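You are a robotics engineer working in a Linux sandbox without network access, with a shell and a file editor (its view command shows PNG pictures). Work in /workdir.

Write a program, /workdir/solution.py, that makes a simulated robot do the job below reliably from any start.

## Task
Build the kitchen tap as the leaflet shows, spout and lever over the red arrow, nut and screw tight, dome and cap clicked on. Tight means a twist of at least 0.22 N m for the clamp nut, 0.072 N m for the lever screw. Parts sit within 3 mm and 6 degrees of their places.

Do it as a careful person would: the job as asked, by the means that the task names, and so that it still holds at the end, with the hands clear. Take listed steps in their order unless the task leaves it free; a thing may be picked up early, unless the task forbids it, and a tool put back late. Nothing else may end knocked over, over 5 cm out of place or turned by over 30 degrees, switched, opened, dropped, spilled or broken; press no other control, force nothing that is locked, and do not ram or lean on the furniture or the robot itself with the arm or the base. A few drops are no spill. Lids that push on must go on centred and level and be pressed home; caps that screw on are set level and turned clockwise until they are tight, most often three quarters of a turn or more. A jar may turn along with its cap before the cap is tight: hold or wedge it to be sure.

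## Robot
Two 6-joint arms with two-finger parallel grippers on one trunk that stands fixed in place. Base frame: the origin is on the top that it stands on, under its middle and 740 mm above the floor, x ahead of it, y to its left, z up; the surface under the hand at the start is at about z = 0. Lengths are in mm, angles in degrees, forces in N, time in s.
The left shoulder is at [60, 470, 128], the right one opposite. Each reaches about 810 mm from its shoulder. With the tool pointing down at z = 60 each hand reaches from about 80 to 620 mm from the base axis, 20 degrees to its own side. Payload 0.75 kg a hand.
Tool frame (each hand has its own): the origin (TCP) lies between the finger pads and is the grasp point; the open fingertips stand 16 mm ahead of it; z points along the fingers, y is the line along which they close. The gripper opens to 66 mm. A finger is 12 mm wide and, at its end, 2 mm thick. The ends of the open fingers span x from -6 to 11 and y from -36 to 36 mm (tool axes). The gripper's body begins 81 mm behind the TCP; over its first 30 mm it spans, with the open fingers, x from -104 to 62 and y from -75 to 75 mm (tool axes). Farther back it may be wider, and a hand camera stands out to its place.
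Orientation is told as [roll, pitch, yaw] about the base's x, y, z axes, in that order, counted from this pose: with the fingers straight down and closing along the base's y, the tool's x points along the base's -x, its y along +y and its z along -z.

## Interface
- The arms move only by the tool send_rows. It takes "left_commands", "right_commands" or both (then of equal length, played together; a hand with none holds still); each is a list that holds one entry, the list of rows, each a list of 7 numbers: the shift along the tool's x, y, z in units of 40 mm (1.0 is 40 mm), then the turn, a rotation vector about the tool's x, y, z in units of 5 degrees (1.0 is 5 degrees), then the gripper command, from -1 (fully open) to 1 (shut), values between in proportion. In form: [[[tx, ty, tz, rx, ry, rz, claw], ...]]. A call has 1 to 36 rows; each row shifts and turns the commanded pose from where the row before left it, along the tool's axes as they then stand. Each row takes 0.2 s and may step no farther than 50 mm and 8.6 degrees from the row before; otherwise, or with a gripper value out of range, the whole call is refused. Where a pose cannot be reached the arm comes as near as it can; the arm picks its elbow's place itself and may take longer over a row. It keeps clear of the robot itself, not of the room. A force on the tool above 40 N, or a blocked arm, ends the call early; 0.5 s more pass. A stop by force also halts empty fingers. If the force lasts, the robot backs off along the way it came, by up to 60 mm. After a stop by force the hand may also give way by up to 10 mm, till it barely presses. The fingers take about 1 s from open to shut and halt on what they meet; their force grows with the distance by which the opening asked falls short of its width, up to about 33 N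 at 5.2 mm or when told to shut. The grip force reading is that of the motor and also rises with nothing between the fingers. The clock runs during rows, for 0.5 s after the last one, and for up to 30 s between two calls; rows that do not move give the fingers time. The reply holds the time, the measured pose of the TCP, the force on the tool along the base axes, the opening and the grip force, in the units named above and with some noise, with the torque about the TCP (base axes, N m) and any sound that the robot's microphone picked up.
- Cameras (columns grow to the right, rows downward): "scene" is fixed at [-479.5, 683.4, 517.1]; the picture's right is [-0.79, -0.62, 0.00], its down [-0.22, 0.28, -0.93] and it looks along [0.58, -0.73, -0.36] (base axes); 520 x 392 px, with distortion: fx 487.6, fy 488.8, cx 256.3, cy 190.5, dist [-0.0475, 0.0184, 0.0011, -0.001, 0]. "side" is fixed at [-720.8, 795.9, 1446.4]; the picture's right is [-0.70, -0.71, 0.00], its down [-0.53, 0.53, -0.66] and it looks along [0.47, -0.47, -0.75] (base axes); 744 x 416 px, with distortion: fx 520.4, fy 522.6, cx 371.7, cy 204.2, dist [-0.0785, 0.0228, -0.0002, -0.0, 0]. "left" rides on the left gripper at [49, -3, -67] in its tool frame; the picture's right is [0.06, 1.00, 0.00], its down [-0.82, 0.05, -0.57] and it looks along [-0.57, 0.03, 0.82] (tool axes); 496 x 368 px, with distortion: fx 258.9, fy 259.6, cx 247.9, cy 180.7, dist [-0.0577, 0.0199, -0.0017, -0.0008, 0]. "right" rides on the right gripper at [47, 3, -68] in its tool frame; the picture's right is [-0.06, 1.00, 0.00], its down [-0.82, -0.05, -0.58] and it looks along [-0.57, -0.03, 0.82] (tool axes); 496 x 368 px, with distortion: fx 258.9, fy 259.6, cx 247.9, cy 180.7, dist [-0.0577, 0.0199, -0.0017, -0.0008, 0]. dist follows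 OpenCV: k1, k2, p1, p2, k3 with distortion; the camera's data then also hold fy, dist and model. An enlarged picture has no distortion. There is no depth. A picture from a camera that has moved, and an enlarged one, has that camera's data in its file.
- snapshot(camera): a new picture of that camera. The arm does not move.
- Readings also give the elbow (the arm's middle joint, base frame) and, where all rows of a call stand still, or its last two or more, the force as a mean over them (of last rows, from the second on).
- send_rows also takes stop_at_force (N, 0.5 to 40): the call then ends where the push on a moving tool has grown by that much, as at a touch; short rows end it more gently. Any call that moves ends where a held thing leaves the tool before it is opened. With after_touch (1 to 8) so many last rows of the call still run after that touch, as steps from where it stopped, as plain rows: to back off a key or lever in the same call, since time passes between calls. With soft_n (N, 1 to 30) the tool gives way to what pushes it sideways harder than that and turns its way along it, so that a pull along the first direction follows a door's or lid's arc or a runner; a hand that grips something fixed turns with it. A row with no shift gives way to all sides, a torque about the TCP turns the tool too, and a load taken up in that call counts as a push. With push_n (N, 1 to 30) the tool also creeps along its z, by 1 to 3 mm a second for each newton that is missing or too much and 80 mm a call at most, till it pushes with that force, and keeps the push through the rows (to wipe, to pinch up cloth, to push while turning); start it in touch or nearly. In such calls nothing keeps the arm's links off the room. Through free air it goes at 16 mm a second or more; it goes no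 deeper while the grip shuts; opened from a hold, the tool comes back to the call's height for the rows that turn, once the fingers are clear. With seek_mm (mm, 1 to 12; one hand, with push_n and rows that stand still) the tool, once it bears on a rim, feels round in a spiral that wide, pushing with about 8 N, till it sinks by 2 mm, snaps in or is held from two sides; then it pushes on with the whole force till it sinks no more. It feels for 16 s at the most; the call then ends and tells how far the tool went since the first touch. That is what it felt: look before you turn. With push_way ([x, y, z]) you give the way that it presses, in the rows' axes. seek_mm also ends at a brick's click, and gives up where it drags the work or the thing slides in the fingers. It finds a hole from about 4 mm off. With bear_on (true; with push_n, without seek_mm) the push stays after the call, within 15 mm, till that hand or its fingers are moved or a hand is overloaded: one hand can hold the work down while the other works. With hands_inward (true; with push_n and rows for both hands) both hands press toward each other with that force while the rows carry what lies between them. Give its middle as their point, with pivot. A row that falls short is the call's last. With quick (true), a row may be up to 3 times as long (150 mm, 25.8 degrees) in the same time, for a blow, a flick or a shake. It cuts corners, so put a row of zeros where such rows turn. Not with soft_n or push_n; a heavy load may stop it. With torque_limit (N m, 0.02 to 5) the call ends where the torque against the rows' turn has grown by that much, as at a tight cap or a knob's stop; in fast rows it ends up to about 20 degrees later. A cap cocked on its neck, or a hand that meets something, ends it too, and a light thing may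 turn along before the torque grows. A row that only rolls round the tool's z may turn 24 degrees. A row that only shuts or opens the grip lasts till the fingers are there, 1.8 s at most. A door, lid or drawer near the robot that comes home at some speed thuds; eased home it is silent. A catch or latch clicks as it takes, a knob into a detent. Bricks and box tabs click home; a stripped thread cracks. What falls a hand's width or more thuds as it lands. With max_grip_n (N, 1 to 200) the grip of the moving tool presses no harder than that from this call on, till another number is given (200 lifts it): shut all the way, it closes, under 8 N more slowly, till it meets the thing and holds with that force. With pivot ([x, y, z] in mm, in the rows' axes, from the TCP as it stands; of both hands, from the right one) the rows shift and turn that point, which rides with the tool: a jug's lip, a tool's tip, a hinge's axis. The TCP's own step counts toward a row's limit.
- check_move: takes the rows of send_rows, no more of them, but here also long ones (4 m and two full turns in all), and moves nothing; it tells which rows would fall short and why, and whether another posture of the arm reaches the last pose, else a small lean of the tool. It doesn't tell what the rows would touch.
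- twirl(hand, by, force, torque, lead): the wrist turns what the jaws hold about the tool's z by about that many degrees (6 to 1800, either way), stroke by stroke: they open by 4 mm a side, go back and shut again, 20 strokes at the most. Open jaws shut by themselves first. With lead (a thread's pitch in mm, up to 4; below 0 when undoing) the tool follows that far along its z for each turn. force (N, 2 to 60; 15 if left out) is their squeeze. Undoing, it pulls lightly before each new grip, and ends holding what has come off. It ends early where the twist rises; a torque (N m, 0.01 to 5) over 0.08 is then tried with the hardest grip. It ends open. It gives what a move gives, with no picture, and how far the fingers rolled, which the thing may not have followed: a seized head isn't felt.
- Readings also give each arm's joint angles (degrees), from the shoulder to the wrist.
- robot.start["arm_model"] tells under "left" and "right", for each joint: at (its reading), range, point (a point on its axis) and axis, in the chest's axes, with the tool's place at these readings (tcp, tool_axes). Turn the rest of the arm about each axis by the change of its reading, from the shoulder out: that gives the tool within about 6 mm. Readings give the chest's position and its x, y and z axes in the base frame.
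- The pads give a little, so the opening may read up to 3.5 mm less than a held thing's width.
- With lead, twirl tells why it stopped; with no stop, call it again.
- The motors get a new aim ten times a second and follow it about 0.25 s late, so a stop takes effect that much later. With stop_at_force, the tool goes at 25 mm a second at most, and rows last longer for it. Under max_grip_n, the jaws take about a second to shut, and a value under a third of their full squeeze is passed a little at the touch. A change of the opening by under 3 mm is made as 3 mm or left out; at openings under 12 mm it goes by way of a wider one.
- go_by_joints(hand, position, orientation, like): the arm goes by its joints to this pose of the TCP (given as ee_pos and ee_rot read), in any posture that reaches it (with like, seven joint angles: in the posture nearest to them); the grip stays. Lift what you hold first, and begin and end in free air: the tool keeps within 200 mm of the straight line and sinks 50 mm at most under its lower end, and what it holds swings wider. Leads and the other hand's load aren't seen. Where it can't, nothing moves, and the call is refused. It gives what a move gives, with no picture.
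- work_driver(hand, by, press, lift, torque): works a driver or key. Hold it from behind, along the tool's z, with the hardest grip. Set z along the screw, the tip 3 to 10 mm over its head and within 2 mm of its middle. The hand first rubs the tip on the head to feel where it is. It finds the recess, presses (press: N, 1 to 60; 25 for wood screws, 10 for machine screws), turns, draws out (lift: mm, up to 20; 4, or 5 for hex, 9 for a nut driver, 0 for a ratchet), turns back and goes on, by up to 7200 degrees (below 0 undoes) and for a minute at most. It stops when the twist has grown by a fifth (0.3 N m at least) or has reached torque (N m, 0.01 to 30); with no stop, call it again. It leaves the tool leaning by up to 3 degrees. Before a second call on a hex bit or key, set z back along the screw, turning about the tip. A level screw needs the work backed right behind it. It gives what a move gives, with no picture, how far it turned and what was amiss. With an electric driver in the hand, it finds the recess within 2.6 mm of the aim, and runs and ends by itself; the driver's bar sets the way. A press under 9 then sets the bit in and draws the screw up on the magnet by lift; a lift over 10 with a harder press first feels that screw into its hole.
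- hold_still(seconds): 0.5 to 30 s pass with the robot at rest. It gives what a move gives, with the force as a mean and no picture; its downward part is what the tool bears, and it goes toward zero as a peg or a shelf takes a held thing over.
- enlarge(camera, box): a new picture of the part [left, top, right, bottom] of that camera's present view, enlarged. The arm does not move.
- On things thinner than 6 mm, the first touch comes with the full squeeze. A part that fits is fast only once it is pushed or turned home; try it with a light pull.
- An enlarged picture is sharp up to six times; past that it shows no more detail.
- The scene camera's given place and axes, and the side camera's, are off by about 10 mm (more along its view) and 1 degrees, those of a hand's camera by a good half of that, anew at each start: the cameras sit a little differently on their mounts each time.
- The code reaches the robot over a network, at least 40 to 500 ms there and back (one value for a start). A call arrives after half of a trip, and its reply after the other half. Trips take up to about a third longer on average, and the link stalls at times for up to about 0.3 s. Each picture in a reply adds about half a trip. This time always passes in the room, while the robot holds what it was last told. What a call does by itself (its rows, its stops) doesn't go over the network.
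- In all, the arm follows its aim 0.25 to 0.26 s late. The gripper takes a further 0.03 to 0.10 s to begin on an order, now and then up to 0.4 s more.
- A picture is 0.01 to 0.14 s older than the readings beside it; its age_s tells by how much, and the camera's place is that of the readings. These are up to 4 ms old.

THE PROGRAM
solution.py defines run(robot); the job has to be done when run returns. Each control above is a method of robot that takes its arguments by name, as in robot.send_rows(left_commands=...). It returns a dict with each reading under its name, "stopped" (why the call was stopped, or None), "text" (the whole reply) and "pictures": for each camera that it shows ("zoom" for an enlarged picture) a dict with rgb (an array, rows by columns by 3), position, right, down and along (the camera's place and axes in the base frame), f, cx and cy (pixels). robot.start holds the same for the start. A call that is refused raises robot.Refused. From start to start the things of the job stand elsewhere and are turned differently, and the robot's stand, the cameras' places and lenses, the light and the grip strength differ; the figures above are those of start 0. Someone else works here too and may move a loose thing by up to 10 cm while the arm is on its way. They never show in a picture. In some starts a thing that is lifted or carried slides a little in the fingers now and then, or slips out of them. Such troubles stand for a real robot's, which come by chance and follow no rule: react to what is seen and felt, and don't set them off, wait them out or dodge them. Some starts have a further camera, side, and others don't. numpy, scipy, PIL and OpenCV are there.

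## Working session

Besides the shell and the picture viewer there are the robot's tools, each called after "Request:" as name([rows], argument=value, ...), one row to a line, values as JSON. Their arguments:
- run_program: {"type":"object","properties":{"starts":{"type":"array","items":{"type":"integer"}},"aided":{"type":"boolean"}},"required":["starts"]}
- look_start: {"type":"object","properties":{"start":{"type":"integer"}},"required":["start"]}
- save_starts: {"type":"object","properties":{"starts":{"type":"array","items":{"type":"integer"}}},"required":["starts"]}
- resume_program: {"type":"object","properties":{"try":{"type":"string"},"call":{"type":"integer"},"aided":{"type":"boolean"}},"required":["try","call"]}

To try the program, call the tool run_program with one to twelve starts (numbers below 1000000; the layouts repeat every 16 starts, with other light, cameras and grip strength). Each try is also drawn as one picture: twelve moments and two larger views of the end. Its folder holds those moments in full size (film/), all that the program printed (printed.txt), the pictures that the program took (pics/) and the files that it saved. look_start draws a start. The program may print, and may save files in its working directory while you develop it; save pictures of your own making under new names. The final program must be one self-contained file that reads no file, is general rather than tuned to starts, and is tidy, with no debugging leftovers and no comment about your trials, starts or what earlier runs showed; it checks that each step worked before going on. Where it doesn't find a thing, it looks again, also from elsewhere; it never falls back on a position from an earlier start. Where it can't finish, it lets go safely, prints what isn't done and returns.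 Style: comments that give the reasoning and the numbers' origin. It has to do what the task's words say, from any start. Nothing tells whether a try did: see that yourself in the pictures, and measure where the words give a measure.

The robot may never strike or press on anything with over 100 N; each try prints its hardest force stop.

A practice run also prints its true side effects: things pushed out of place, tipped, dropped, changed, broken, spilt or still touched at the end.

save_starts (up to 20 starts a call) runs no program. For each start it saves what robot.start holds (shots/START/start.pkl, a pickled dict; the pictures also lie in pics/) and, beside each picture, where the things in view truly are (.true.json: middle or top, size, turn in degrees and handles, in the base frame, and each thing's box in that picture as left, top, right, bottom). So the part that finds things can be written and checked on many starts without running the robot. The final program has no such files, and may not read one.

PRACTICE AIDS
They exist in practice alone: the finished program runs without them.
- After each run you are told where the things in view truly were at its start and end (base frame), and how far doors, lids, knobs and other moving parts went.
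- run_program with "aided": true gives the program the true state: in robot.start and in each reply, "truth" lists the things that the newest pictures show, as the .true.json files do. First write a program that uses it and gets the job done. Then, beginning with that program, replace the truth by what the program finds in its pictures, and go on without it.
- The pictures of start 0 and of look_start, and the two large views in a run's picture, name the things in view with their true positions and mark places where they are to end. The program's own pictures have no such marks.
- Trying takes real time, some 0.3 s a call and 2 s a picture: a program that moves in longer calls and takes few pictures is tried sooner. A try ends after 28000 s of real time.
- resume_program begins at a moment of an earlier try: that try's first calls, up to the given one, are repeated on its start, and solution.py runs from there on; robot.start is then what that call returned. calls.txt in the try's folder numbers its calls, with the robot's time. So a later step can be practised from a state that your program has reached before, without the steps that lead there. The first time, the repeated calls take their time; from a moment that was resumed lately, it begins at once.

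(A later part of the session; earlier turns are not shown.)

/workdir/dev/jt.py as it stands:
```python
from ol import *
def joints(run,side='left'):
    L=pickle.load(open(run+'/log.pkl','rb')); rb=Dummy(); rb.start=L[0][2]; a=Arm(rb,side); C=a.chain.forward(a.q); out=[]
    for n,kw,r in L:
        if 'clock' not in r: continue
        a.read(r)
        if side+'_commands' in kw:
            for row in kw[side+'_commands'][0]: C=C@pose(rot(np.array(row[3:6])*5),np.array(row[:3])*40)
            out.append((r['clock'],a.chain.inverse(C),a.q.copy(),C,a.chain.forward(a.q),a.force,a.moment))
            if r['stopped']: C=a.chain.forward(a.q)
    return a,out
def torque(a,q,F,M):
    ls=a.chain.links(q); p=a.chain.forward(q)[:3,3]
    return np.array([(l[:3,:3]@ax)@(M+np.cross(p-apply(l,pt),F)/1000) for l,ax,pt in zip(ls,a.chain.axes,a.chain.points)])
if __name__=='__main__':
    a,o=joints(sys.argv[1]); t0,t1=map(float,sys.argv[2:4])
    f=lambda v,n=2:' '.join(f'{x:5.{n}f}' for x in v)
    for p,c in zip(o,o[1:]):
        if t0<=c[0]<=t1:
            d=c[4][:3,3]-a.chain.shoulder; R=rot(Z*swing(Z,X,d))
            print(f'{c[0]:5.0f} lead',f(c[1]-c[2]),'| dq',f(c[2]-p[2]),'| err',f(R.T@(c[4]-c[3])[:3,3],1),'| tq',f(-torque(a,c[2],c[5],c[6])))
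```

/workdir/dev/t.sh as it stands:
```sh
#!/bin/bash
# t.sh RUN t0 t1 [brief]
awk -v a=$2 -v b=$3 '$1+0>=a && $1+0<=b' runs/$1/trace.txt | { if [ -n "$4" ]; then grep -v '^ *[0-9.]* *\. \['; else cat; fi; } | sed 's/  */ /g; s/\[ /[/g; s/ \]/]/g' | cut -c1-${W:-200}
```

```bash
cd /workdir && export OMP_NUM_THREADS=1; dev/t.sh 015_start19 455 472 | cut -c1-150;  python3 dev/jt.py runs/015_start19 455 470 | cut -c1-120; echo; awk '/===== screw/{f=1} f' runs/015_start16/trace.txt | awk '$1+0<826' | grep -v 'let_go\|sink(\|press(\|take(\|File' | cut -c1-190 | sed 's/  */ /g; s/ M \[.*//' | head -120
```

```text
 455.3 . [0.3 0. -6.] [0. -0. 0.1] got [0.3 -1.1 -5.5] at [116.2 23.7 4.2] F [1. -2. 2.] M [0.15 0.01 -0.04] w 60.8
 455.3 sink -> 0.31
 457.0 grip (0,) w 48.3 F [0.2 0.2 7.6] tip [116. 24.2 3.1]
 458.6 fit v72 clamp nut Fit([117.3 34.8 30.6] h150.1 l1.9 s0.89 n96)
 458.6 hold change [-0.1 -0. -0. -0. 0.6 0.4] held [-0. -0.2 0. -0.5 0.1 19.2] w 48.3 true ([117.0, 35.0, 38.0], 135.0, 1, [30.0, 46.0])
 468.2 fit v73 clamp nut Fit([279.6 11.4 189.7] h30.2 l3.0 s0.84 n91)
 468.2 hold change [-1.1 -0.7 0.1 0.5 -0.5 -0.6] held [-0.8 -1.3 0. -0.9 0.5 19.8] w 48.3 true ([279.0, 13.0, 197.0], 15.0, 2, [189.0, 205.0])
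 470.3 . [0.6 -1.6 -22.8] [1.6 1.8 -0.3] got [0.5 -1.2 -22.] at [280.1 10.2 167.7] F [0. -2. 3.] M [0.14 0.05 0.] w 48.3
 471.2 . [0.1 -0.4 -3.6] [0.4 0.3 0.] got [0.1 -0.2 -4.4] at [280.2 10. 163.2] F [-1. 2. 1.] M [-0.04 -0.02 0.01] w 48.3
 472.0 . [0. -0.4 -1.1] [0.1 0.1 -0.] got [-0. 0. -0.3] at [280.2 10.1 162.9] F [-0. -0. 1.] M [0.05 0.02 0.01] w 48.3
  455 lead  0.21  0.66  0.25  0.06 -0.77  0.31 | dq  0.02  0.67  0.06 -0.08 -0.79  0.04 | err  -0.2   1.7   6.3 | tq  0.
  457 lead  0.19  0.65  0.03  0.05 -0.54  0.20 | dq  0.02  0.01  0.22  0.00 -0.23  0.11 | err  -0.7   1.6   5.2 | tq  0.
  459 lead -0.02 -1.85 -0.61  0.18 -0.46 -0.12 | dq -0.09 -2.99 -1.64  0.04  6.12 -0.05 | err  -7.4   0.3 -17.1 | tq  0.
  467 lead -0.14  0.08 -0.07  0.24 -0.58 -0.41 | dq -18.27  7.35 -46.72  0.07 36.14 -138.04 | err  -2.2  -0.5   0.2 | tq
  468 lead -0.14 -0.67  0.56  0.34 -0.75 -0.34 | dq  0.02 -0.03  3.55 -0.10 -3.21 -0.09 | err  -0.1  -0.1  -3.0 | tq -0.

 647.6 ===== screw ([152.0, 98.0, 4.0], 174.0, 79, [-3.0, 10.0])
 653.0 fit v89 screw Fit([148.2 98.6 3.5] h174.9 l79.9 s0.65 n45)
 655.5 fit v90 screw Fit([148.2 98.1 2.2] h172.8 l79.8 s0.51 n35)
 657.9 . [ 0.2 2.6 -35.6] [ 0.9 0. -1.9] got [ -0.5 3.5 -35.9] at [147.9 98.4 24.2] F [ 0. -3. 3.]
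 659.0 . [ 0.6 -0.2 -6.9] [ 0.2 -0.1 -0.5] got [-0.3 -0.1 -6.8] at [147.6 98.3 17.4] F [-0. -1. 3.]
 660.0 . [ 0.6 -0.1 -1. ] [ 0.1 -0.1 0. ] got [ 0.1 -0.1 -1.3] at [147.7 98.2 16.1] F [-2. -1. 3.]
 660.0 settle True 3 [ 0.9 -0.1 -1.7] [ 0.1 -0.2 0.1]
 661.3 . [ 0.4 0. -6. ] [ 0. -0.1 0. ] got [ 1. 1.1 -5.8] at [148.7 99.2 10.3] F [-1. -0. 3.]
 662.4 . [ 0. -0.5 -6. ] [-0.2 -0. -0. ] got [-0. -1.3 -6.1] at [148.7 97.9 4.2] F [-1. -1. 3.]
 663.4 . [ 0. 0. -1.9] [-0.1 0. -0. ] got [-0.3 -0.5 -1.3] at [148.4 97.4 2.9] F [-2. -1. 9.]
 663.4 sink -> 0.30
 664.9 grip (0,) w 7.8 F [-1.5 2.5 9.7] tip [149.4 99.5 2.9]
 666.5 fit v91 screw Fit([149.7 103.6 32.7] h168.6 l79.3 s0.40 n19)
 666.5 hold change [ 1.5 -0.7 -0. -0.9 0.5 -0.2] held [-1.5 49.3 0.6 3.8 -0.2 15.7] w 7.8 true ([154.0, 103.0, 34.0], -110.0, 79, [26.0, 42.0])
 677.2 fit v92 screw Fit([228.2 61.6 200.7] h-75.2 l2.7 s0.60 n29)
 677.2 hold change [ 1.4 -1. -0. -0.6 0.4 -0.8] held [-2.9 48.3 1.2 4.7 0.2 15.8] w 7.8 true ([227.0, 63.0, 197.0], -21.0, 4, [188.0, 206.0])
 679.2 . [ 1.7 -1.7 -16.4] [1.1 1.9 0. ] got [ 1.6 -1.8 -17.3] at [230.4 59.5 169.4] F [ 0. -1. 4.]
 680.1 . [ 0.3 -0.2 -1.8] [ 0.4 0.3 -0. ] got [ 0.6 1.4 -5.3] at [231. 60.9 164.2] F [-2. 2. -1.]
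 681.1 . [-0.1 -1. 0. ] [-0.1 0.1 0. ] got [ 0. -0. -1.2] at [231. 60.9 162.9] F [-2. 3. -1.]
 682.2 . [-0.1 -1. 0. ] [-0.2 -0. 0.1] got [ 0.2 -0.2 -1.5] at [231.2 60.7 161.4] F [-2. 4. -1.]
 683.2 . [-0.2 -0.9 0. ] [-0.3 -0.1 -0.1] got [-0.1 -0.3 0.1] at [231.1 60.3 161.5] F [-2. 5. -1.]
 684.1 . [-0.1 -0.7 0. ] [-0.2 -0.1 -0.2] got [ 0.9 -1.6 1.8] at [232. 58.7 163.3] F [-0. 3. 1.]
 685.1 . [-0.6 0.2 0. ] [ 0.1 0. -0.2] got [-2.1 -1.3 0. ] at [229.9 57.4 163.3] F [-3. 4. -1.]
 686.1 . [0.5 0.9 0. ] [ 0.2 -0. 0.1] got [ 1.1 2. -1.8] at [231. 59.5 161.5] F [-3. 5. -2.]
 686.1 settle True 8 [-0.1 -0.4 3.5] [-0.3 -0.1 -0.1]
 686.1 peek 93
 687.8 . [-0.1 -0.2 0. ] [-0.1 -0.1 -0.1] got [ 0.5 0.6 -0.4] at [231.5 60. 161.1] F [-2. 4. -2.]
 688.7 . [-0.3 -0.5 0. ] [-0.2 0. -0.1] got [-1.2 -1.3 1.1] at [230.3 58.8 162.2] F [-2. 3. -1.]
 689.7 . [0.3 0.2 0. ] [-0.1 0. 0.2] got [ 0.7 -0.7 0.7] at [231.1 58.1 162.9] F [1. 3. 1.]
 690.6 . [-0.1 0.5 0. ] [0.1 0. 0. ] got [-0.2 0.1 -0.2] at [230.8 58.3 162.7] F [-1. 2. -1.]
 691.6 . [0. 0.5 0. ] [ 0.1 -0. 0.1] got [ 0.1 0.3 -0.2] at [230.9 58.5 162.5] F [-2. 4. -2.]
 692.5 . [-0. 0.3 0. ] [ 0. -0. 0.1] got [-1.1 1.8 -0.9] at [229.8 60.3 161.5] F [-3. 4. -3.]
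 693.4 . [ 0.6 -0.7 0. ] [-0.4 -0.1 0.1] got [ 0.2 -0.1 0.2] at [230. 60.2 161.8] F [-2. 3. -0.]
 694.4 . [ 0.5 -0.6 0. ] [-0.3 -0.2 0.1] got [ 1.3 -2.5 2.3] at [231.3 57.7 164.1] F [-1. 1. 1.]
 695.3 . [-0.2 0.8 0. ] [0.1 0. 0. ] got [-0.1 -0.5 0.5] at [231.2 57.2 164.6] F [-0. -0. 2.]
 696.3 . [-0.2 1. 0. ] [0.2 0.1 0.1] got [ 0.1 1.7 -1.4] at [231.3 58.9 163.2] F [-1. 1. -1.]
 697.2 . [-0.2 0.1 0. ] [-0.1 -0.1 -0. ] got [ 0.1 0.1 -0.1] at [231.4 59. 163.1] F [-1. 2. -0.]
 698.2 . [-0.3 0.1 0. ] [-0.1 -0.1 -0.1] got [ 0.1 0. -0. ] at [231.5 59. 163.1] F [-0. 1. 0.]
 699.1 . [-0.4 0.1 0. ] [-0.1 -0.1 -0.1] got [-0.8 0. -0.2] at [230.7 59. 162.9] F [-1. 2. 1.]
 699.1 settle True 13 [0.2 0.1 2.1] [-0.2 0.1 0.5]
 699.1 sink -> 9.92
 699.1 peek 95
 699.1 poke 0 9.922507916991293 ([230.0, 61.0, 174.0], -22.0, 2, [165.0, 183.0]) ([229.0, 93.0, 151.0], 92.0, 4, [138.0, 164.0]) 96
 701.0 fit v97 screw Fit([229.6 62. 179.7] h-75.3 l3.1 s0.65 n31)
 701.0 hold change [1.8 1.3 0. 0.1 0.2 0.7] held [-4.5 49.5 2. 4.1 0.4 15.3] w 7.8 true ([228.0, 64.0, 176.0], -22.0, 2, [167.0, 185.0])
 703.1 . [ 0.7 -2.5 0. ] [-1.6 0.6 0.1] got [-0.7 -5. 5.9] at [229.1 57.7 171.6] F [ 0. -1. 2.]
 704.4 . [ 1.1 0.3 -3. ] [-0.5 0.4 0.3] got [ 1.7 -0.4 0.9] at [230.8 57.2 172.5] F [ 0. -0. 2.]
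 705.5 . [ 0.2 0.5 -3.5] [-0.1 0.3 0.2] got [ 0.7 0.5 -3. ] at [231.5 57.7 169.5] F [-0. -1. 3.]
 706.5 . [-0.2 0.3 -1.8] [0.2 0.2 0.1] got [ 0.5 1.2 -2.2] at [232. 58.9 167.3] F [ 1. -1. 3.]
 707.4 . [-0.5 -0.4 -0.6] [-0. 0.1 -0.2] got [ 0.4 -0.2 -0.3] at [232.4 58.7 167. ] F [2. 1. 3.]
 708.6 . [-0.7 -0.2 -0.5] [ 0. 0.1 -0.2] got [-1.7 -0.7 -0.8] at [230.7 57.9 166.2] F [-1. 0. 2.]
 709.5 . [ 0.2 0.2 -0. ] [0. 0. 0.1] got [-0.2 -0.3 -0.1] at [230.5 57.6 166.2] F [-2. 0. 2.]
 710.5 . [0.3 0.4 0. ] [ 0.1 -0. 0.1] got [ 0.9 0.6 -0.8] at [231.4 58.2 165.3] F [0. 1. 1.]
 710.5 settle True 8 [-0.3 0. -0.3] [-0.1 -0.2 -0.3]
 710.5 sink -> 12.31
 710.5 peek 98
 710.5 poke 0.9 12.30782383819664 ([230.0, 60.0, 175.0], -21.0, 1, [166.0, 184.0]) ([229.0, 93.0, 151.0], 92.0, 4, [138.0, 164.0]) 99
 712.4 fit v100 screw Fit([230.2 61. 182.2] h-74.6 l2.0 s0.67 n32)
 712.4 hold change [-1.2 0.1 -0. 0.4 -0.6 0.1] held [-3.4 49.6 1.5 3.8 -0.3 15.6] w 7.8 true ([229.0, 63.0, 178.0], -21.0, 1, [169.0, 188.0])
 714.0 . [ 0.5 -0.7 -1.1] [-0.6 -0.9 -0.3] got [ 1.2 -2.7 3.1] at [230.9 58.5 171.4] F [ 1. -1. 2.]
 715.1 . [-0.2 0.8 -2.8] [-0.1 -0.5 -0.2] got [-1.2 -0.7 -0.5] at [229.7 57.8 170.9] F [ 1. -0. 3.]
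 716.0 . [ 0.5 1.2 -2.6] [-0. -0.2 0.1] got [ 1.3 1.3 -3.3] at [231. 59.1 167.6] F [ 1. -1. 1.]
 717.0 . [-0.2 0.5 -0.8] [ 0. -0.1 -0.1] got [-0.6 -0.3 0. ] at [230.4 58.8 167.6] F [ 0. -2. 1.]
 718.0 . [ 0.1 0.6 -0.8] [0. 0.1 0.2] got [-0.2 0.7 -0.8] at [230.2 59.5 166.8] F [ 1. -2. 1.]
 718.9 . [ 0.2 0.2 -0.3] [ 0. -0.1 0.1] got [-0. 0.1 -0.2] at [230.1 59.6 166.6] F [-0. -1. 1.]
 719.9 . [ 0.3 0.2 -0.2] [ 0.1 -0.1 0.1] got [ 0.8 0.5 -0.6] at [231. 60.1 166. ] F [ 3. -1. 2.]
 720.8 . [-0.2 -0.1 0. ] [-0.1 -0.1 -0.2] got [-0.1 0.3 -0.8] at [230.9 60.4 165.2] F [-1. -1. 1.]
 721.8 . [-0.1 -0.2 0. ] [-0.1 0. 0. ] got [0. 0. 0.] at [230.9 60.4 165.2] F [ 0. -0. 1.]
 722.7 . [-0.1 -0.2 0. ] [-0.1 0. 0. ] got [0. 0. 0.] at [230.9 60.4 165.2] F [-0. -0. 0.]
 723.6 . [-0.1 -0.2 0. ] [-0.1 0. 0. ] got [-1.1 -1.1 0.8] at [229.7 59.2 166. ] F [ 0. -2. 2.]
 724.6 . [0.5 0.4 0. ] [0.1 0. 0.2] got [ 0.5 0.9 -1.3] at [230.3 60.2 164.6] F [ 0. -2. 2.]
 725.5 . [ 0.2 -0.1 0. ] [-0. 0. 0.1] got [0. 0. 0.] at [230.3 60.2 164.6] F [ 1. -1. 2.]
 726.5 . [ 0.2 -0.1 0. ] [-0. 0. 0.1] got [0. 0. 0.] at [230.3 60.2 164.6] F [-0. -1. 2.]
 726.5 settle False 14 [ 0.4 -0.2 0.4] [-0. 0.1 0.1]
 726.5 sink -> 11.62
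 726.5 peek 101
 726.5 poke -0.9 11.62203083426931 ([229.0, 62.0, 175.0], -22.0, 1, [166.0, 184.0]) ([229.0, 93.0, 151.0], 92.0, 4, [138.0, 164.0]) 102
 728.7 fit v103 screw Fit([230.1 63.7 181.2] h-75.0 l1.0 s0.55 n27)
 728.7 hold change [-0.2 -0.2 0. -0.3 0.5 0.1] held [-3.3 49.4 1.4 3.9 0.3 15.3] w 7.8 true ([229.0, 66.0, 177.0], -21.0, 1, [168.0, 186.0])
 730.4 . [ 0.8 -3.6 -0.6] [-0.5 -0.3 -0. ] got [-0.8 -2.8 1.6] at [229.1 61.1 168.8] F [-2. 5. -0.]
 731.4 . [ 1.2 -2.1 -1.5] [-0.2 -0.1 0. ] got [ 0.8 -1.5 -1.7] at [229.9 59.7 167.1] F [-2. 5. -1.]
 732.3 . [ 0.8 -1.3 -0.5] [-0.3 -0.1 -0. ] got [ 0.3 -2. -0. ] at [230.2 57.6 167.1] F [-3. 4. -1.]
 733.3 . [ 0.7 -0.2 -0.5] [-0. 0. 0.2] got [-0. -0.1 -0.4] at [230.2 57.6 166.7] F [-3. 5. -0.]
 734.2 . [ 0.7 -0.1 -0.3] [-0.1 -0. 0.1] got [ 1.7 -1.8 1.3] at [231.9 55.8 168. ] F [-2. 2. 0.]
 735.1 . [-0.3 0.9 -1. ] [0.3 0.1 0.1] got [ 1.1 1.2 -0.9] at [233. 57. 167.] F [-2. 4. -1.]
 736.1 . [-0.9 0.2 -0.5] [ 0.1 0.2 -0.2] got [-0.5 -0.4 0.2] at [232.5 56.5 167.2] F [-3. 2. -0.]
 737.0 . [-0.6 0.5 -0.6] [ 0.1 0.1 -0.1] got [0. 0. 0.] at [232.5 56.5 167.2] F [-1. 2. 1.]
 738.0 . [-0.6 0.5 -0.6] [ 0.1 0.1 -0.1] got [-2.5 1.5 -2. ] at [230. 58. 165.2] F [-3. 4. -1.]
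 738.9 . [ 0.7 -0.3 0. ] [-0.2 -0.2 0.1] got [-0.1 -0.6 0.6] at [229.9 57.4 165.9] F [-2. 3. 1.]
 739.9 . [0.8 0. 0. ] [-0.1 -0.2 0.2] got [2.1 0.1 0.1] at [232. 57.4 166. ] F [-1. 3. 1.]
 740.9 . [-0.3 -0. 0. ] [-0. -0. 0.1] got [0. 0. 0.] at [232. 57.4 166. ] F [-1. 3. 1.]
 741.8 . [-0.3 -0. 0. ] [-0. -0. 0.1] got [ 0.8 0.7 -0.7] at [232.8 58.1 165.2] F [-2. 4. -1.]
 742.8 . [-0.8 -0.4 0. ] [-0.1 -0.1 -0.1] got [-0.2 -0.5 0.4] at [232.6 57.6 165.7] F [-0. 3. 1.]
 742.8 settle False 14 [-1.2 -0.2 -0.7] [-0.1 -0.1 -0.2]
 742.8 sink -> 12.66
 742.8 peek 104
 742.8 poke 1.8 12.65964958335286 ([231.0, 59.0, 176.0], -21.0, 0, [167.0, 185.0]) ([229.0, 93.0, 151.0], 92.0, 4, [138.0, 164.0]) 105
 744.8 fit v106 screw Fit([231.5 60.4 182. ] h-74.7 l1.8 s0.60 n29)
 744.8 hold change [-0.1 0.2 -0. 0. -0.3 -0.4] held [-3.2 49.7 1.4 4.2 0. 15.6] w 7.8 true ([230.0, 63.0, 178.0], -21.0, 1, [169.0, 187.0])
 746.6 . [-0.5 0. -1. ] [-0.9 -0.5 -0.2] got [-1.3 -2.9 3.1] at [230. 57.9 171. ] F [-1. 1. 1.]
 747.7 . [ 0.2 1.6 -2.7] [-0.4 -0.1 0.2] got [ 0.6 0.3 -0.6] at [230.5 58.2 170.5] F [ 0. -2. 3.]
 748.7 . [-0.1 1.4 -2.3] [-0.3 -0.2 0.2] got [ 0.3 1.8 -3.4] at [230.8 60. 167. ] F [ 0. -2. 2.]
 749.6 . [-0.2 0.5 -0.5] [-0.3 -0.2 0.2] got [ 0.1 0.5 -1.8] at [230.9 60.5 165.2] F [ 1. -2. 4.]
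 750.6 . [-0.3 0.2 0. ] [-0.4 -0.2 0.1] got [-0.2 -0.2 0.1] at [230.7 60.3 165.3] F [ 1. -2. 2.]
 751.5 . [-0.2 0.3 0. ] [-0.2 -0.3 0.2] got [-0. 0.1 0. ] at [230.7 60.4 165.3] F [-0. -1. 2.]
 752.5 . [-0.2 0.3 0. ] [-0.2 -0.3 0.2] got [0. 0. 0.] at [230.7 60.4 165.3] F [ 0. -2. 2.]
 753.4 . [-0.2 0.3 0. ] [-0.2 -0.3 0.2] got [ 1.4 1.1 -0.7] at [232.1 61.4 164.6] F [1. 1. 0.]
 754.3 . [-0.9 -0.3 0. ] [-0.4 -0.3 -0.1] got [ 0. 0. -0.1] at [232.1 61.5 164.5] F [0. 1. 1.]
 755.3 . [-0.9 -0.3 0. ] [-0.4 -0.1 0.1] got [-1.7 -0. -0.8] at [230.4 61.4 163.7] F [ 2. -2. 3.]
 756.2 . [-0. -0.3 0. ] [-0.4 -0.3 0.1] got [-0.2 -0.1 -0.3] at [230.2 61.3 163.4] F [ 2. -1. 3.]
 757.2 . [ 0.1 -0.3 0. ] [-0.4 -0.4 0.2] got [-0. -0.4 -0.8] at [230.2 60.9 162.6] F [2. 0. 2.]
 757.2 settle True 12 [ 0.2 -0.1 2.4] [-0.5 -0.3 0.2]
 757.2 sink -> 9.64
 757.2 peek 107
 757.2 poke -1.8 9.641116864853842 ([229.0, 63.0, 173.0], -22.0, 0, [164.0, 182.0]) ([229.0, 93.0, 151.0], 92.0, 4, [138.0, 164.0]) 108
 759.3 fit v109 screw Fit([230. 62.9 177. ] h-75.1 l3.1 s0.51 n26)
 759.3 hold change [ 0.7 1.2 0. 1.2 0.8 -2.5] held [-3.8 50.9 1.8 5.4 1. 18.1] w 7.8 true ([228.0, 66.0, 176.0], -21.0, 1, [167.0, 185.0])
 762.6 grip (22.6,) w 22.9 F [ 0.2 -0.7 1.6] tip [229.5 63.9 180.3]
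 764.2 peek 110
 764.2 released ([225.0, 78.0, 163.0], 15.0, 92, [157.0, 170.0])
```

```bash
cd /workdir && wc -l src/*.py dev/*.py && cat build.py
```

```text
    12 src/00_head.py
    89 src/10_geometry.py
    60 src/20_chain.py
   213 src/30_arm.py
   215 src/40_vision.py
    65 src/45_shapes.py
   151 src/46_parts.py
   113 src/50_calib.py
    97 src/60_room.py
   108 src/70_cell.py
   124 src/80_handling.py
    36 dev/aid.py
    85 dev/base0.py
    93 dev/dbg.py
    32 dev/dims.py
    26 dev/e1.py
    14 dev/e2.py
    28 dev/e3.py
    13 dev/e4.py
    31 dev/e5.py
    21 dev/jt.py
  1247 dev/lib.py
    28 dev/off.py
    32 dev/ol.py
    15 dev/plot.py
    21 dev/pv.py
    93 dev/st1.py
    20 dev/st2.py
    51 dev/st3.py
     3 dev/x1.py
    71 dev/x2.py
    14 dev/x3.py
  3221 total
import sys,glob
src=''.join(open(f).read() for f in sorted(glob.glob('/workdir/src/*.py')))
open('/workdir/dev/lib.py','w').write(src)
open('/workdir/solution.py','w').write(src+''.join('\n'+open('/workdir/dev/'+f).read() for f in sys.argv[1:]))
```

```bash
cd /workdir && cat src/00_head.py src/10_geometry.py src/20_chain.py src/30_arm.py
```

```text
"""Builds the kitchen tap."""
import collections
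import copy
import functools
import itertools
import math

import cv2
import numpy as np
from scipy import ndimage
from scipy.spatial import cKDTree
from scipy.spatial.transform import Rotation


# ---------------------------------------------------------------- geometry
# Poses are 4x4 matrices, lengths mm, angles degrees.

X, Y, Z = np.eye(3)


def unit(v):
    return v / np.maximum(np.linalg.norm(v, axis=-1, keepdims=True), 1e-9)


def wrap(angle, period=360):
    return (angle + period / 2) % period - period / 2


def rot(vector):
    return cv2.Rodrigues(np.radians(np.asarray(vector, float)))[0]


def rotvec(matrix):
    sine = (matrix[[2, 0, 1], [1, 2, 0]] - matrix[[1, 2, 0], [2, 0, 1]]) / 2
    size = max(math.sqrt(sine @ sine), 1e-12)
    return sine / size * math.degrees(math.atan2(size, (matrix[:3, :3].trace() - 1) / 2))


def pose(rotation=np.eye(3), place=(0, 0, 0)):
    result = np.eye(4)
    result[:3, :3], result[:3, 3] = rotation, place
    return result


def shift(place):
    return pose(place=place)


def turn(vector):
    return pose(rot(vector))


def inv(T):
    return pose(T[:3, :3].T, -T[:3, :3].T @ T[:3, 3])


def apply(T, points):
    return np.asarray(points, float) @ T[:3, :3].T + T[:3, 3]


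def from_six(six):
    return pose(rot(six[:3]), six[3:])


def to_six(T):
    return np.r_[rotvec(T), T[:3, 3]]


def heading(T):
    return math.degrees(math.atan2(T[1, 0], T[0, 0]))


def lean(T):
    return math.degrees(math.acos(np.clip(T[2, 2], -1, 1)))


def compass(angles):
    a = np.radians(angles)
    return np.stack([np.cos(a), np.sin(a), np.zeros_like(a)], -1)


def cross(a, b):
    """np.cross for single vectors, without its overhead."""
    return np.array([a[1] * b[2] - a[2] * b[1], a[2] * b[0] - a[0] * b[2], a[0] * b[1] - a[1] * b[0]])


def swing(axis, a, b):
    """The angle about an axis that takes a towards b."""
    return math.degrees(math.atan2(axis @ cross(a, b), a @ b - (a @ axis) * (b @ axis)))


def jacobian(function, x, step=1e-3):
    value = function(x)
    return value, np.array([(function(x + e * step) - value) / step for e in np.eye(len(x))]).T


DOWN = turn(180 * Y)  # the tool's orientation at roll, pitch, yaw = 0


class Trouble(Exception):
    """A step did not work out; its caller may try again in another way."""


# ---------------------------------------------------------------- kinematics

JOINTS = [0, 1, 3, 4, 5, 6]  # the third of the seven reported angles is a dummy


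class Chain:
    """An arm as its motors report it: waist, shoulder, elbow and a spherical wrist."""

    def __init__(self, start, side):
        model = start["arm_model"][side]
        chest = pose(np.array(start["chest axes"]).T, start["chest position"])
        self.home = np.array(model["at"])[JOINTS]
        self.low, self.high = np.array(model["range"])[JOINTS].T
        self.points = apply(chest, np.array(model["point"])[JOINTS])
        self.axes = unit(np.array(model["axis"])[JOINTS] @ chest[:3, :3].T)
        tool = chest @ pose(np.array(model["tool_axes"]).T, model["tcp"])
        self.tool = pose(Rotation.from_matrix(tool[:3, :3]).as_matrix(), tool[:3, 3])
        self.shoulder = self.points[1]
        self.wrist_in_tool = apply(inv(self.tool), self.points[4])

    def links(self, q):
        """How each link has moved since the start."""
        moved, result = np.eye(4), []
        for axis, point, angle in zip(self.axes, self.points, q - self.home):
            R = rot(axis * angle)
            moved = moved @ pose(R, point - R @ point)
            result.append(moved)
        return result

    def forward(self, q):
        return self.links(q)[-1] @ self.tool

    def inverse(self, T):
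        """Joint angles for a pose, elbow up and wrist unflipped; None beyond reach."""
        a = self.axes
        upper, fore = self.points[2] - self.shoulder, self.points[4] - self.points[2]
        wrist = apply(T, self.wrist_in_tool) - self.shoulder
        bend = (wrist @ wrist - upper @ upper - fore @ fore) / (2 * math.sqrt((upper @ upper) * (fore @ fore)))
        if abs(bend) > 1:
            return None
        d = np.zeros(6)
        d[0] = swing(a[0], upper + fore, wrist)
        d[2] = math.degrees(math.acos(bend)) - swing(a[2], upper, fore)
        waist, elbow = rot(a[0] * d[0]), rot(a[2] * d[2])
        d[1] = swing(a[1], upper + elbow @ fore, waist.T @ wrist)
        rest = (waist @ rot(a[1] * d[1]) @ elbow).T @ T[:3, :3] @ self.tool[:3, :3].T
        d[4] = math.degrees(math.acos(np.clip(a[3] @ rest @ self.tool[:3, 2], -1, 1)))
        at_home = swing(a[4], a[3], self.tool[:3, 2])
        d[4] = math.copysign(d[4], at_home) - at_home
        pitch = rot(a[4] * d[4])
        d[3] = swing(a[3], pitch @ a[5], rest @ a[5])
        d[5] = swing(a[5], a[4], (rot(a[3] * d[3]) @ pitch).T @ rest @ a[4])
        return wrap(self.home + d)

    def allows(self, q, spare=3.0):
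        """Inside the joint ranges, and off the straight elbow (11 degrees) and the straight wrist."""
        return (q is not None and (q > self.low + spare).all() and (q < self.high - spare).all()
                and q[2] > 18 and q[4] > 14)


# ---------------------------------------------------------------- one arm

# What the readings do not know: the base's tilt and shift, the six joints' zero errors, and the
# camera's tilt and shift on its mount. These are their likely sizes, from the robot's description.
ERROR_SPREAD = np.array([0.6] * 3 + [4.0] * 3 + [1.2, 1.0, 1.0, 3.0, 2.5, 3.0] + [0.6] * 3 + [6, 6, 12])
FULL_OPENING = 66.0
SHOULDER = np.eye(6)[1]
TIP = np.array([3.7, 0, 15.8])  # midway between the fingertips, which end a little off the tool's axis


def camera_pose(picture):
    axes = np.array([picture["right"], picture["down"], picture["along"]]).T
    return pose(Rotation.from_matrix(axes).as_matrix(), picture["position"])


class Arm:
    """Moves one arm by true poses. q holds the joint angles as read, aim those commanded."""

    def __init__(self, robot, side):
        self.robot, self.side = robot, side
        self.chain = Chain(robot.start, side)
        self.lens = robot.start["pictures"][side]
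        self.told_mount = inv(self.chain.tool) @ camera_pose(self.lens)
        self.set_errors(np.zeros(len(ERROR_SPREAD)))
        self.heard = ""
        self.read(robot.start)
        self.aim = self.q.copy()
        self.opening = FULL_OPENING
        self.part, self.held = None, None  # what is in the fingers, and its pose in the tool's frame

    def set_errors(self, errors):
        self.errors = errors
        self.base = shift(self.chain.shoulder) @ from_six(errors[:6]) @ shift(-self.chain.shoulder)
        self.zeros = errors[6:12]
        self.mount = self.told_mount @ from_six(errors[12:])

    def tool_at(self, q):
        return self.base @ self.chain.forward(q + self.zeros)

    @property
    def tool(self):
        return self.tool_at(self.q)

    @property
    def clicked(self):
        return "snap" in self.heard or "click" in self.heard

    def solve(self, T, spare=3.0):
        """Joint readings at which the tool truly has this pose, or None."""
        q = self.chain.inverse(inv(self.base) @ T)
        q = None if q is None else q - self.zeros
        return q if self.chain.allows(q, spare) else None

    def joints_from(self, told):
        """Poses are reported finer than joint angles, except where the elbow is nearly straight."""
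        q = self.chain.inverse(told)
        return q if q is not None and np.abs(q - self.q).max() < 3 else self.q

    def joints_of(self, picture):
        return self.joints_from(camera_pose(picture) @ inv(self.told_mount))

    def read(self, reply):
        side = self.side
        self.q = np.array(reply[side + "_joint angles"])[JOINTS]
        attitude = Rotation.from_euler("xyz", reply[side + "_ee_rot"], degrees=True).as_matrix()
        self.q = self.joints_from(pose(attitude, reply[side + "_ee_pos"]) @ DOWN)
        self.force = np.array(reply.get(side + "_mean force", reply[side + "_force"]))
        self.moment = np.array(reply[side + "_moment"])
        self.width = reply[side + "_width"]
        self.heard += reply.get("heard", "")

    def steps(self, path):
        poses = [self.chain.forward(q) for q in path]
        return np.array([to_six(inv(a) @ b) for a, b in zip(poses, poses[1:])])

    def send(self, aims, speed=40.0, rest=0, **options):
        """Command a line of joint angles at so many mm a row. Returns why it ended early, or None."""
        path = [self.aim]
        for aim in aims:
            last = path[-1]
            turns, shifts = np.linalg.norm(self.steps(np.linspace(last, aim, 9)).reshape(8, 2, 3), axis=2).max(0) * 8
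            size = max(shifts, 5.5 * turns, 5.5 * np.abs(aim - last).max())
            count = max(1, math.ceil(size / speed))  # 40 mm go with 7.3 degrees, under a row's 50 and 8.6
            path += list(np.linspace(last, aim, count + 1)[1:])
        path += [path[-1]] * rest
        claw = 1 - 2 * self.opening / FULL_OPENING
        rows = [np.r_[step[3:] / 40, step[:3] / 5, claw].tolist() for step in self.steps(path)]
        for first in range(0, len(rows), 36):
            reply = self.robot.send_rows(**{self.side + "_commands": [rows[first:first + 36]]}, **options)
            self.read(reply)
            why = reply["stopped"] or ("out of reach" if "out of reach" in reply["text"] else None)
            if why:
                self.aim = self.q.copy()  # the robot does the same
                return why
        self.aim = path[-1]
        return None

    def hoist(self, q):
        """A command that leaves the tool no lower than q has it, whichever way the shoulder came."""
        return q - SHOULDER * math.hypot(*(apply(self.tool_at(q), self.chain.wrist_in_tool) - self.chain.shoulder)[:2]) / 200

    def follow(self, path):
        """Go through these joint angles, in free air."""
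        why = self.send([self.hoist(q) for q in path], 28 if self.part else 40)
        if why:
            raise Trouble(f"the {self.side} arm was stopped on its way: {why}")

    def levers(self, point):
        """How the tool turns and a point of it moves for a degree of each joint."""
        at, columns = apply(self.tool, point), []
        for link, axis, on_axis in zip(self.chain.links(self.q + self.zeros), self.chain.axes, self.chain.points):
            axis = (self.base @ link)[:3, :3] @ axis
            columns.append(np.r_[axis, np.radians(cross(axis, at - apply(self.base @ link, on_axis)))])
        return np.array(columns).T

    def change_for(self, move, twist=(0, 0, 0), point=TIP):
        """The change of joint angles that shifts a point of the tool and turns the tool about it."""
        at = apply(self.tool, point)
        now, then = (self.chain.inverse(inv(self.base) @ T @ self.tool)
                     for T in (np.eye(4), shift(at + move) @ turn(twist) @ shift(-at)))
        if now is None or then is None:
            raise Trouble(f"the {self.side} arm is at the end of its reach")
        return wrap(then - now)

    def nudge(self, move, twist=(0, 0, 0), point=TIP, speed=6.0):
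        """A fine move that never takes the shoulder back.

        On the forward side of its play the shoulder's friction bears a push; on the other side
        it gives way at once and tilts the tool.
        """
        change = self.change_for(move, twist, point)
        if change[1] < 0:
            levers = self.levers(point) * np.c_[[1, 1, 1, 2, 2, 0.5]]
            change = np.insert(np.linalg.lstsq(np.delete(levers, 1, 1), levers @ change, rcond=None)[0], 1, 0)
        change[1] += max(0, self.q[1] - self.aim[1] - 0.4)
        return self.send([self.aim + change], speed)

    def miss(self, T, point=TIP):
        return apply(T, point) - apply(self.tool, point), rotvec(T @ inv(self.tool))

    def settle(self, T, point=TIP, across=0.5, upright=2.0, tries=14):
        """Come down on a pose from above, till a point of the tool is within so many mm of its place."""
        for _ in range(tries):
            move, twist = self.miss(T, point)
            if math.hypot(*move[:2]) < across and move[2] > -upright and np.linalg.norm(twist) < 0.6 + across / 2:
                return True
            gain = 0.8 if move[2] < -8 else 0.55
            move[2] = min(0, move[2] + 1.2)  # the arm creeps on by that much
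            self.nudge(move * gain, twist * gain, point)
        return False

    def sink(self, T, point, step, force):
        """Lower a point of the tool onto its place in T, or till Fz reads that force. Returns the mm left."""
        behind = 0.0
        while True:
            move, twist = self.miss(T, point)
            if move[2] > -0.5 or self.force[2] > force or behind > 4 + force / 2:
                return -move[2]
            down = min(step, 0.3 - move[2])
            aside = (move - move.clip(-0.2, 0.2)).clip(-1.2, 1.2) / 2  # a stuck joint that is pushed on jumps
            if self.nudge(np.r_[aside[:2], -down], twist.clip(-1, 1) * 0.3, point):
                return -self.miss(T, point)[0][2]
            behind = max(0.0, 0.9 * behind + down - (self.miss(T, point)[0][2] - move[2]))

    def press(self, point, force):
        """Bear straight down till Fz reads that force. Shoulder and elbow give about 0.25 degrees per N m."""
        for _ in range(12):
            if self.force[2] > force - 1 or self.clicked:
                break
            torques = -np.degrees(self.levers(point)[5]) / 1000 * min(6, force - self.force[2])
            if self.send([self.aim + torques * [0, 0.12, 0.25, 0, 0, 0]], 4):
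                break

    def relax(self):
        """Stop pushing; otherwise the hand would plunge as the fingers open."""
        self.send([self.q - 0.6 * SHOULDER], 6)

    def lift(self, rise):
        path = raised(self, self.q, self.tool[2, 3] + rise, 12)
        return self.send([self.hoist(q) for q in path[1:]], 14)

    def grip(self, opening, rest=3, **options):
        self.opening = float(np.clip(opening, 0, FULL_OPENING))
        self.send([], rest=rest, **options)

    def resync(self):
        """After the robot's own routines the command is unknown; only this call sets it outright."""
        aim = self.q - 0.6 * SHOULDER
        T = self.chain.forward(aim)
        attitude = Rotation.from_matrix((T @ DOWN)[:3, :3]).as_euler("xyz", degrees=True)
        self.read(self.robot.go_by_joints(hand=self.side, position=T[:3, 3].tolist(), orientation=attitude.tolist(),
                                          like=np.insert(aim, 2, 0).tolist()))
        self.aim = aim

    def picture(self, low, high):
        """An enlarged picture of the view between two corners, given as shares of its size."""
        box = np.round(np.array([low, high]) * self.lens["rgb"].shape[1::-1]).astype(int)
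        return View(self, self.robot.enlarge(camera=self.side, box=box.ravel().tolist())["pictures"]["zoom"])

    def look(self, points, margin=10.0):
        """A picture enlarged on these points, with a margin in mm."""
        size = np.array(self.lens["rgb"].shape[1::-1])
        seen = apply(inv(self.tool @ self.mount), np.atleast_2d(points))
        depth = np.maximum(seen[:, 2:], 20)
        flat = seen[:, :2] / depth
        flat = flat * (1 + self.lens["dist"][0] * np.minimum((flat ** 2).sum(1, keepdims=True), 1))
        at, pad = [self.lens["cx"], self.lens["cy"]] + self.lens["f"] * flat, self.lens["f"] * margin / depth
        low, high = ((at - pad).min(0) / size).clip(0, 1), ((at + pad).max(0) / size).clip(0, 1)
        half = max((high - low).max(), 1 / 6) / 2  # no detail is gained past six times
        middle = np.clip((low + high) / 2, half, 1 - half)
        return self.picture(middle - half, middle + half)
```

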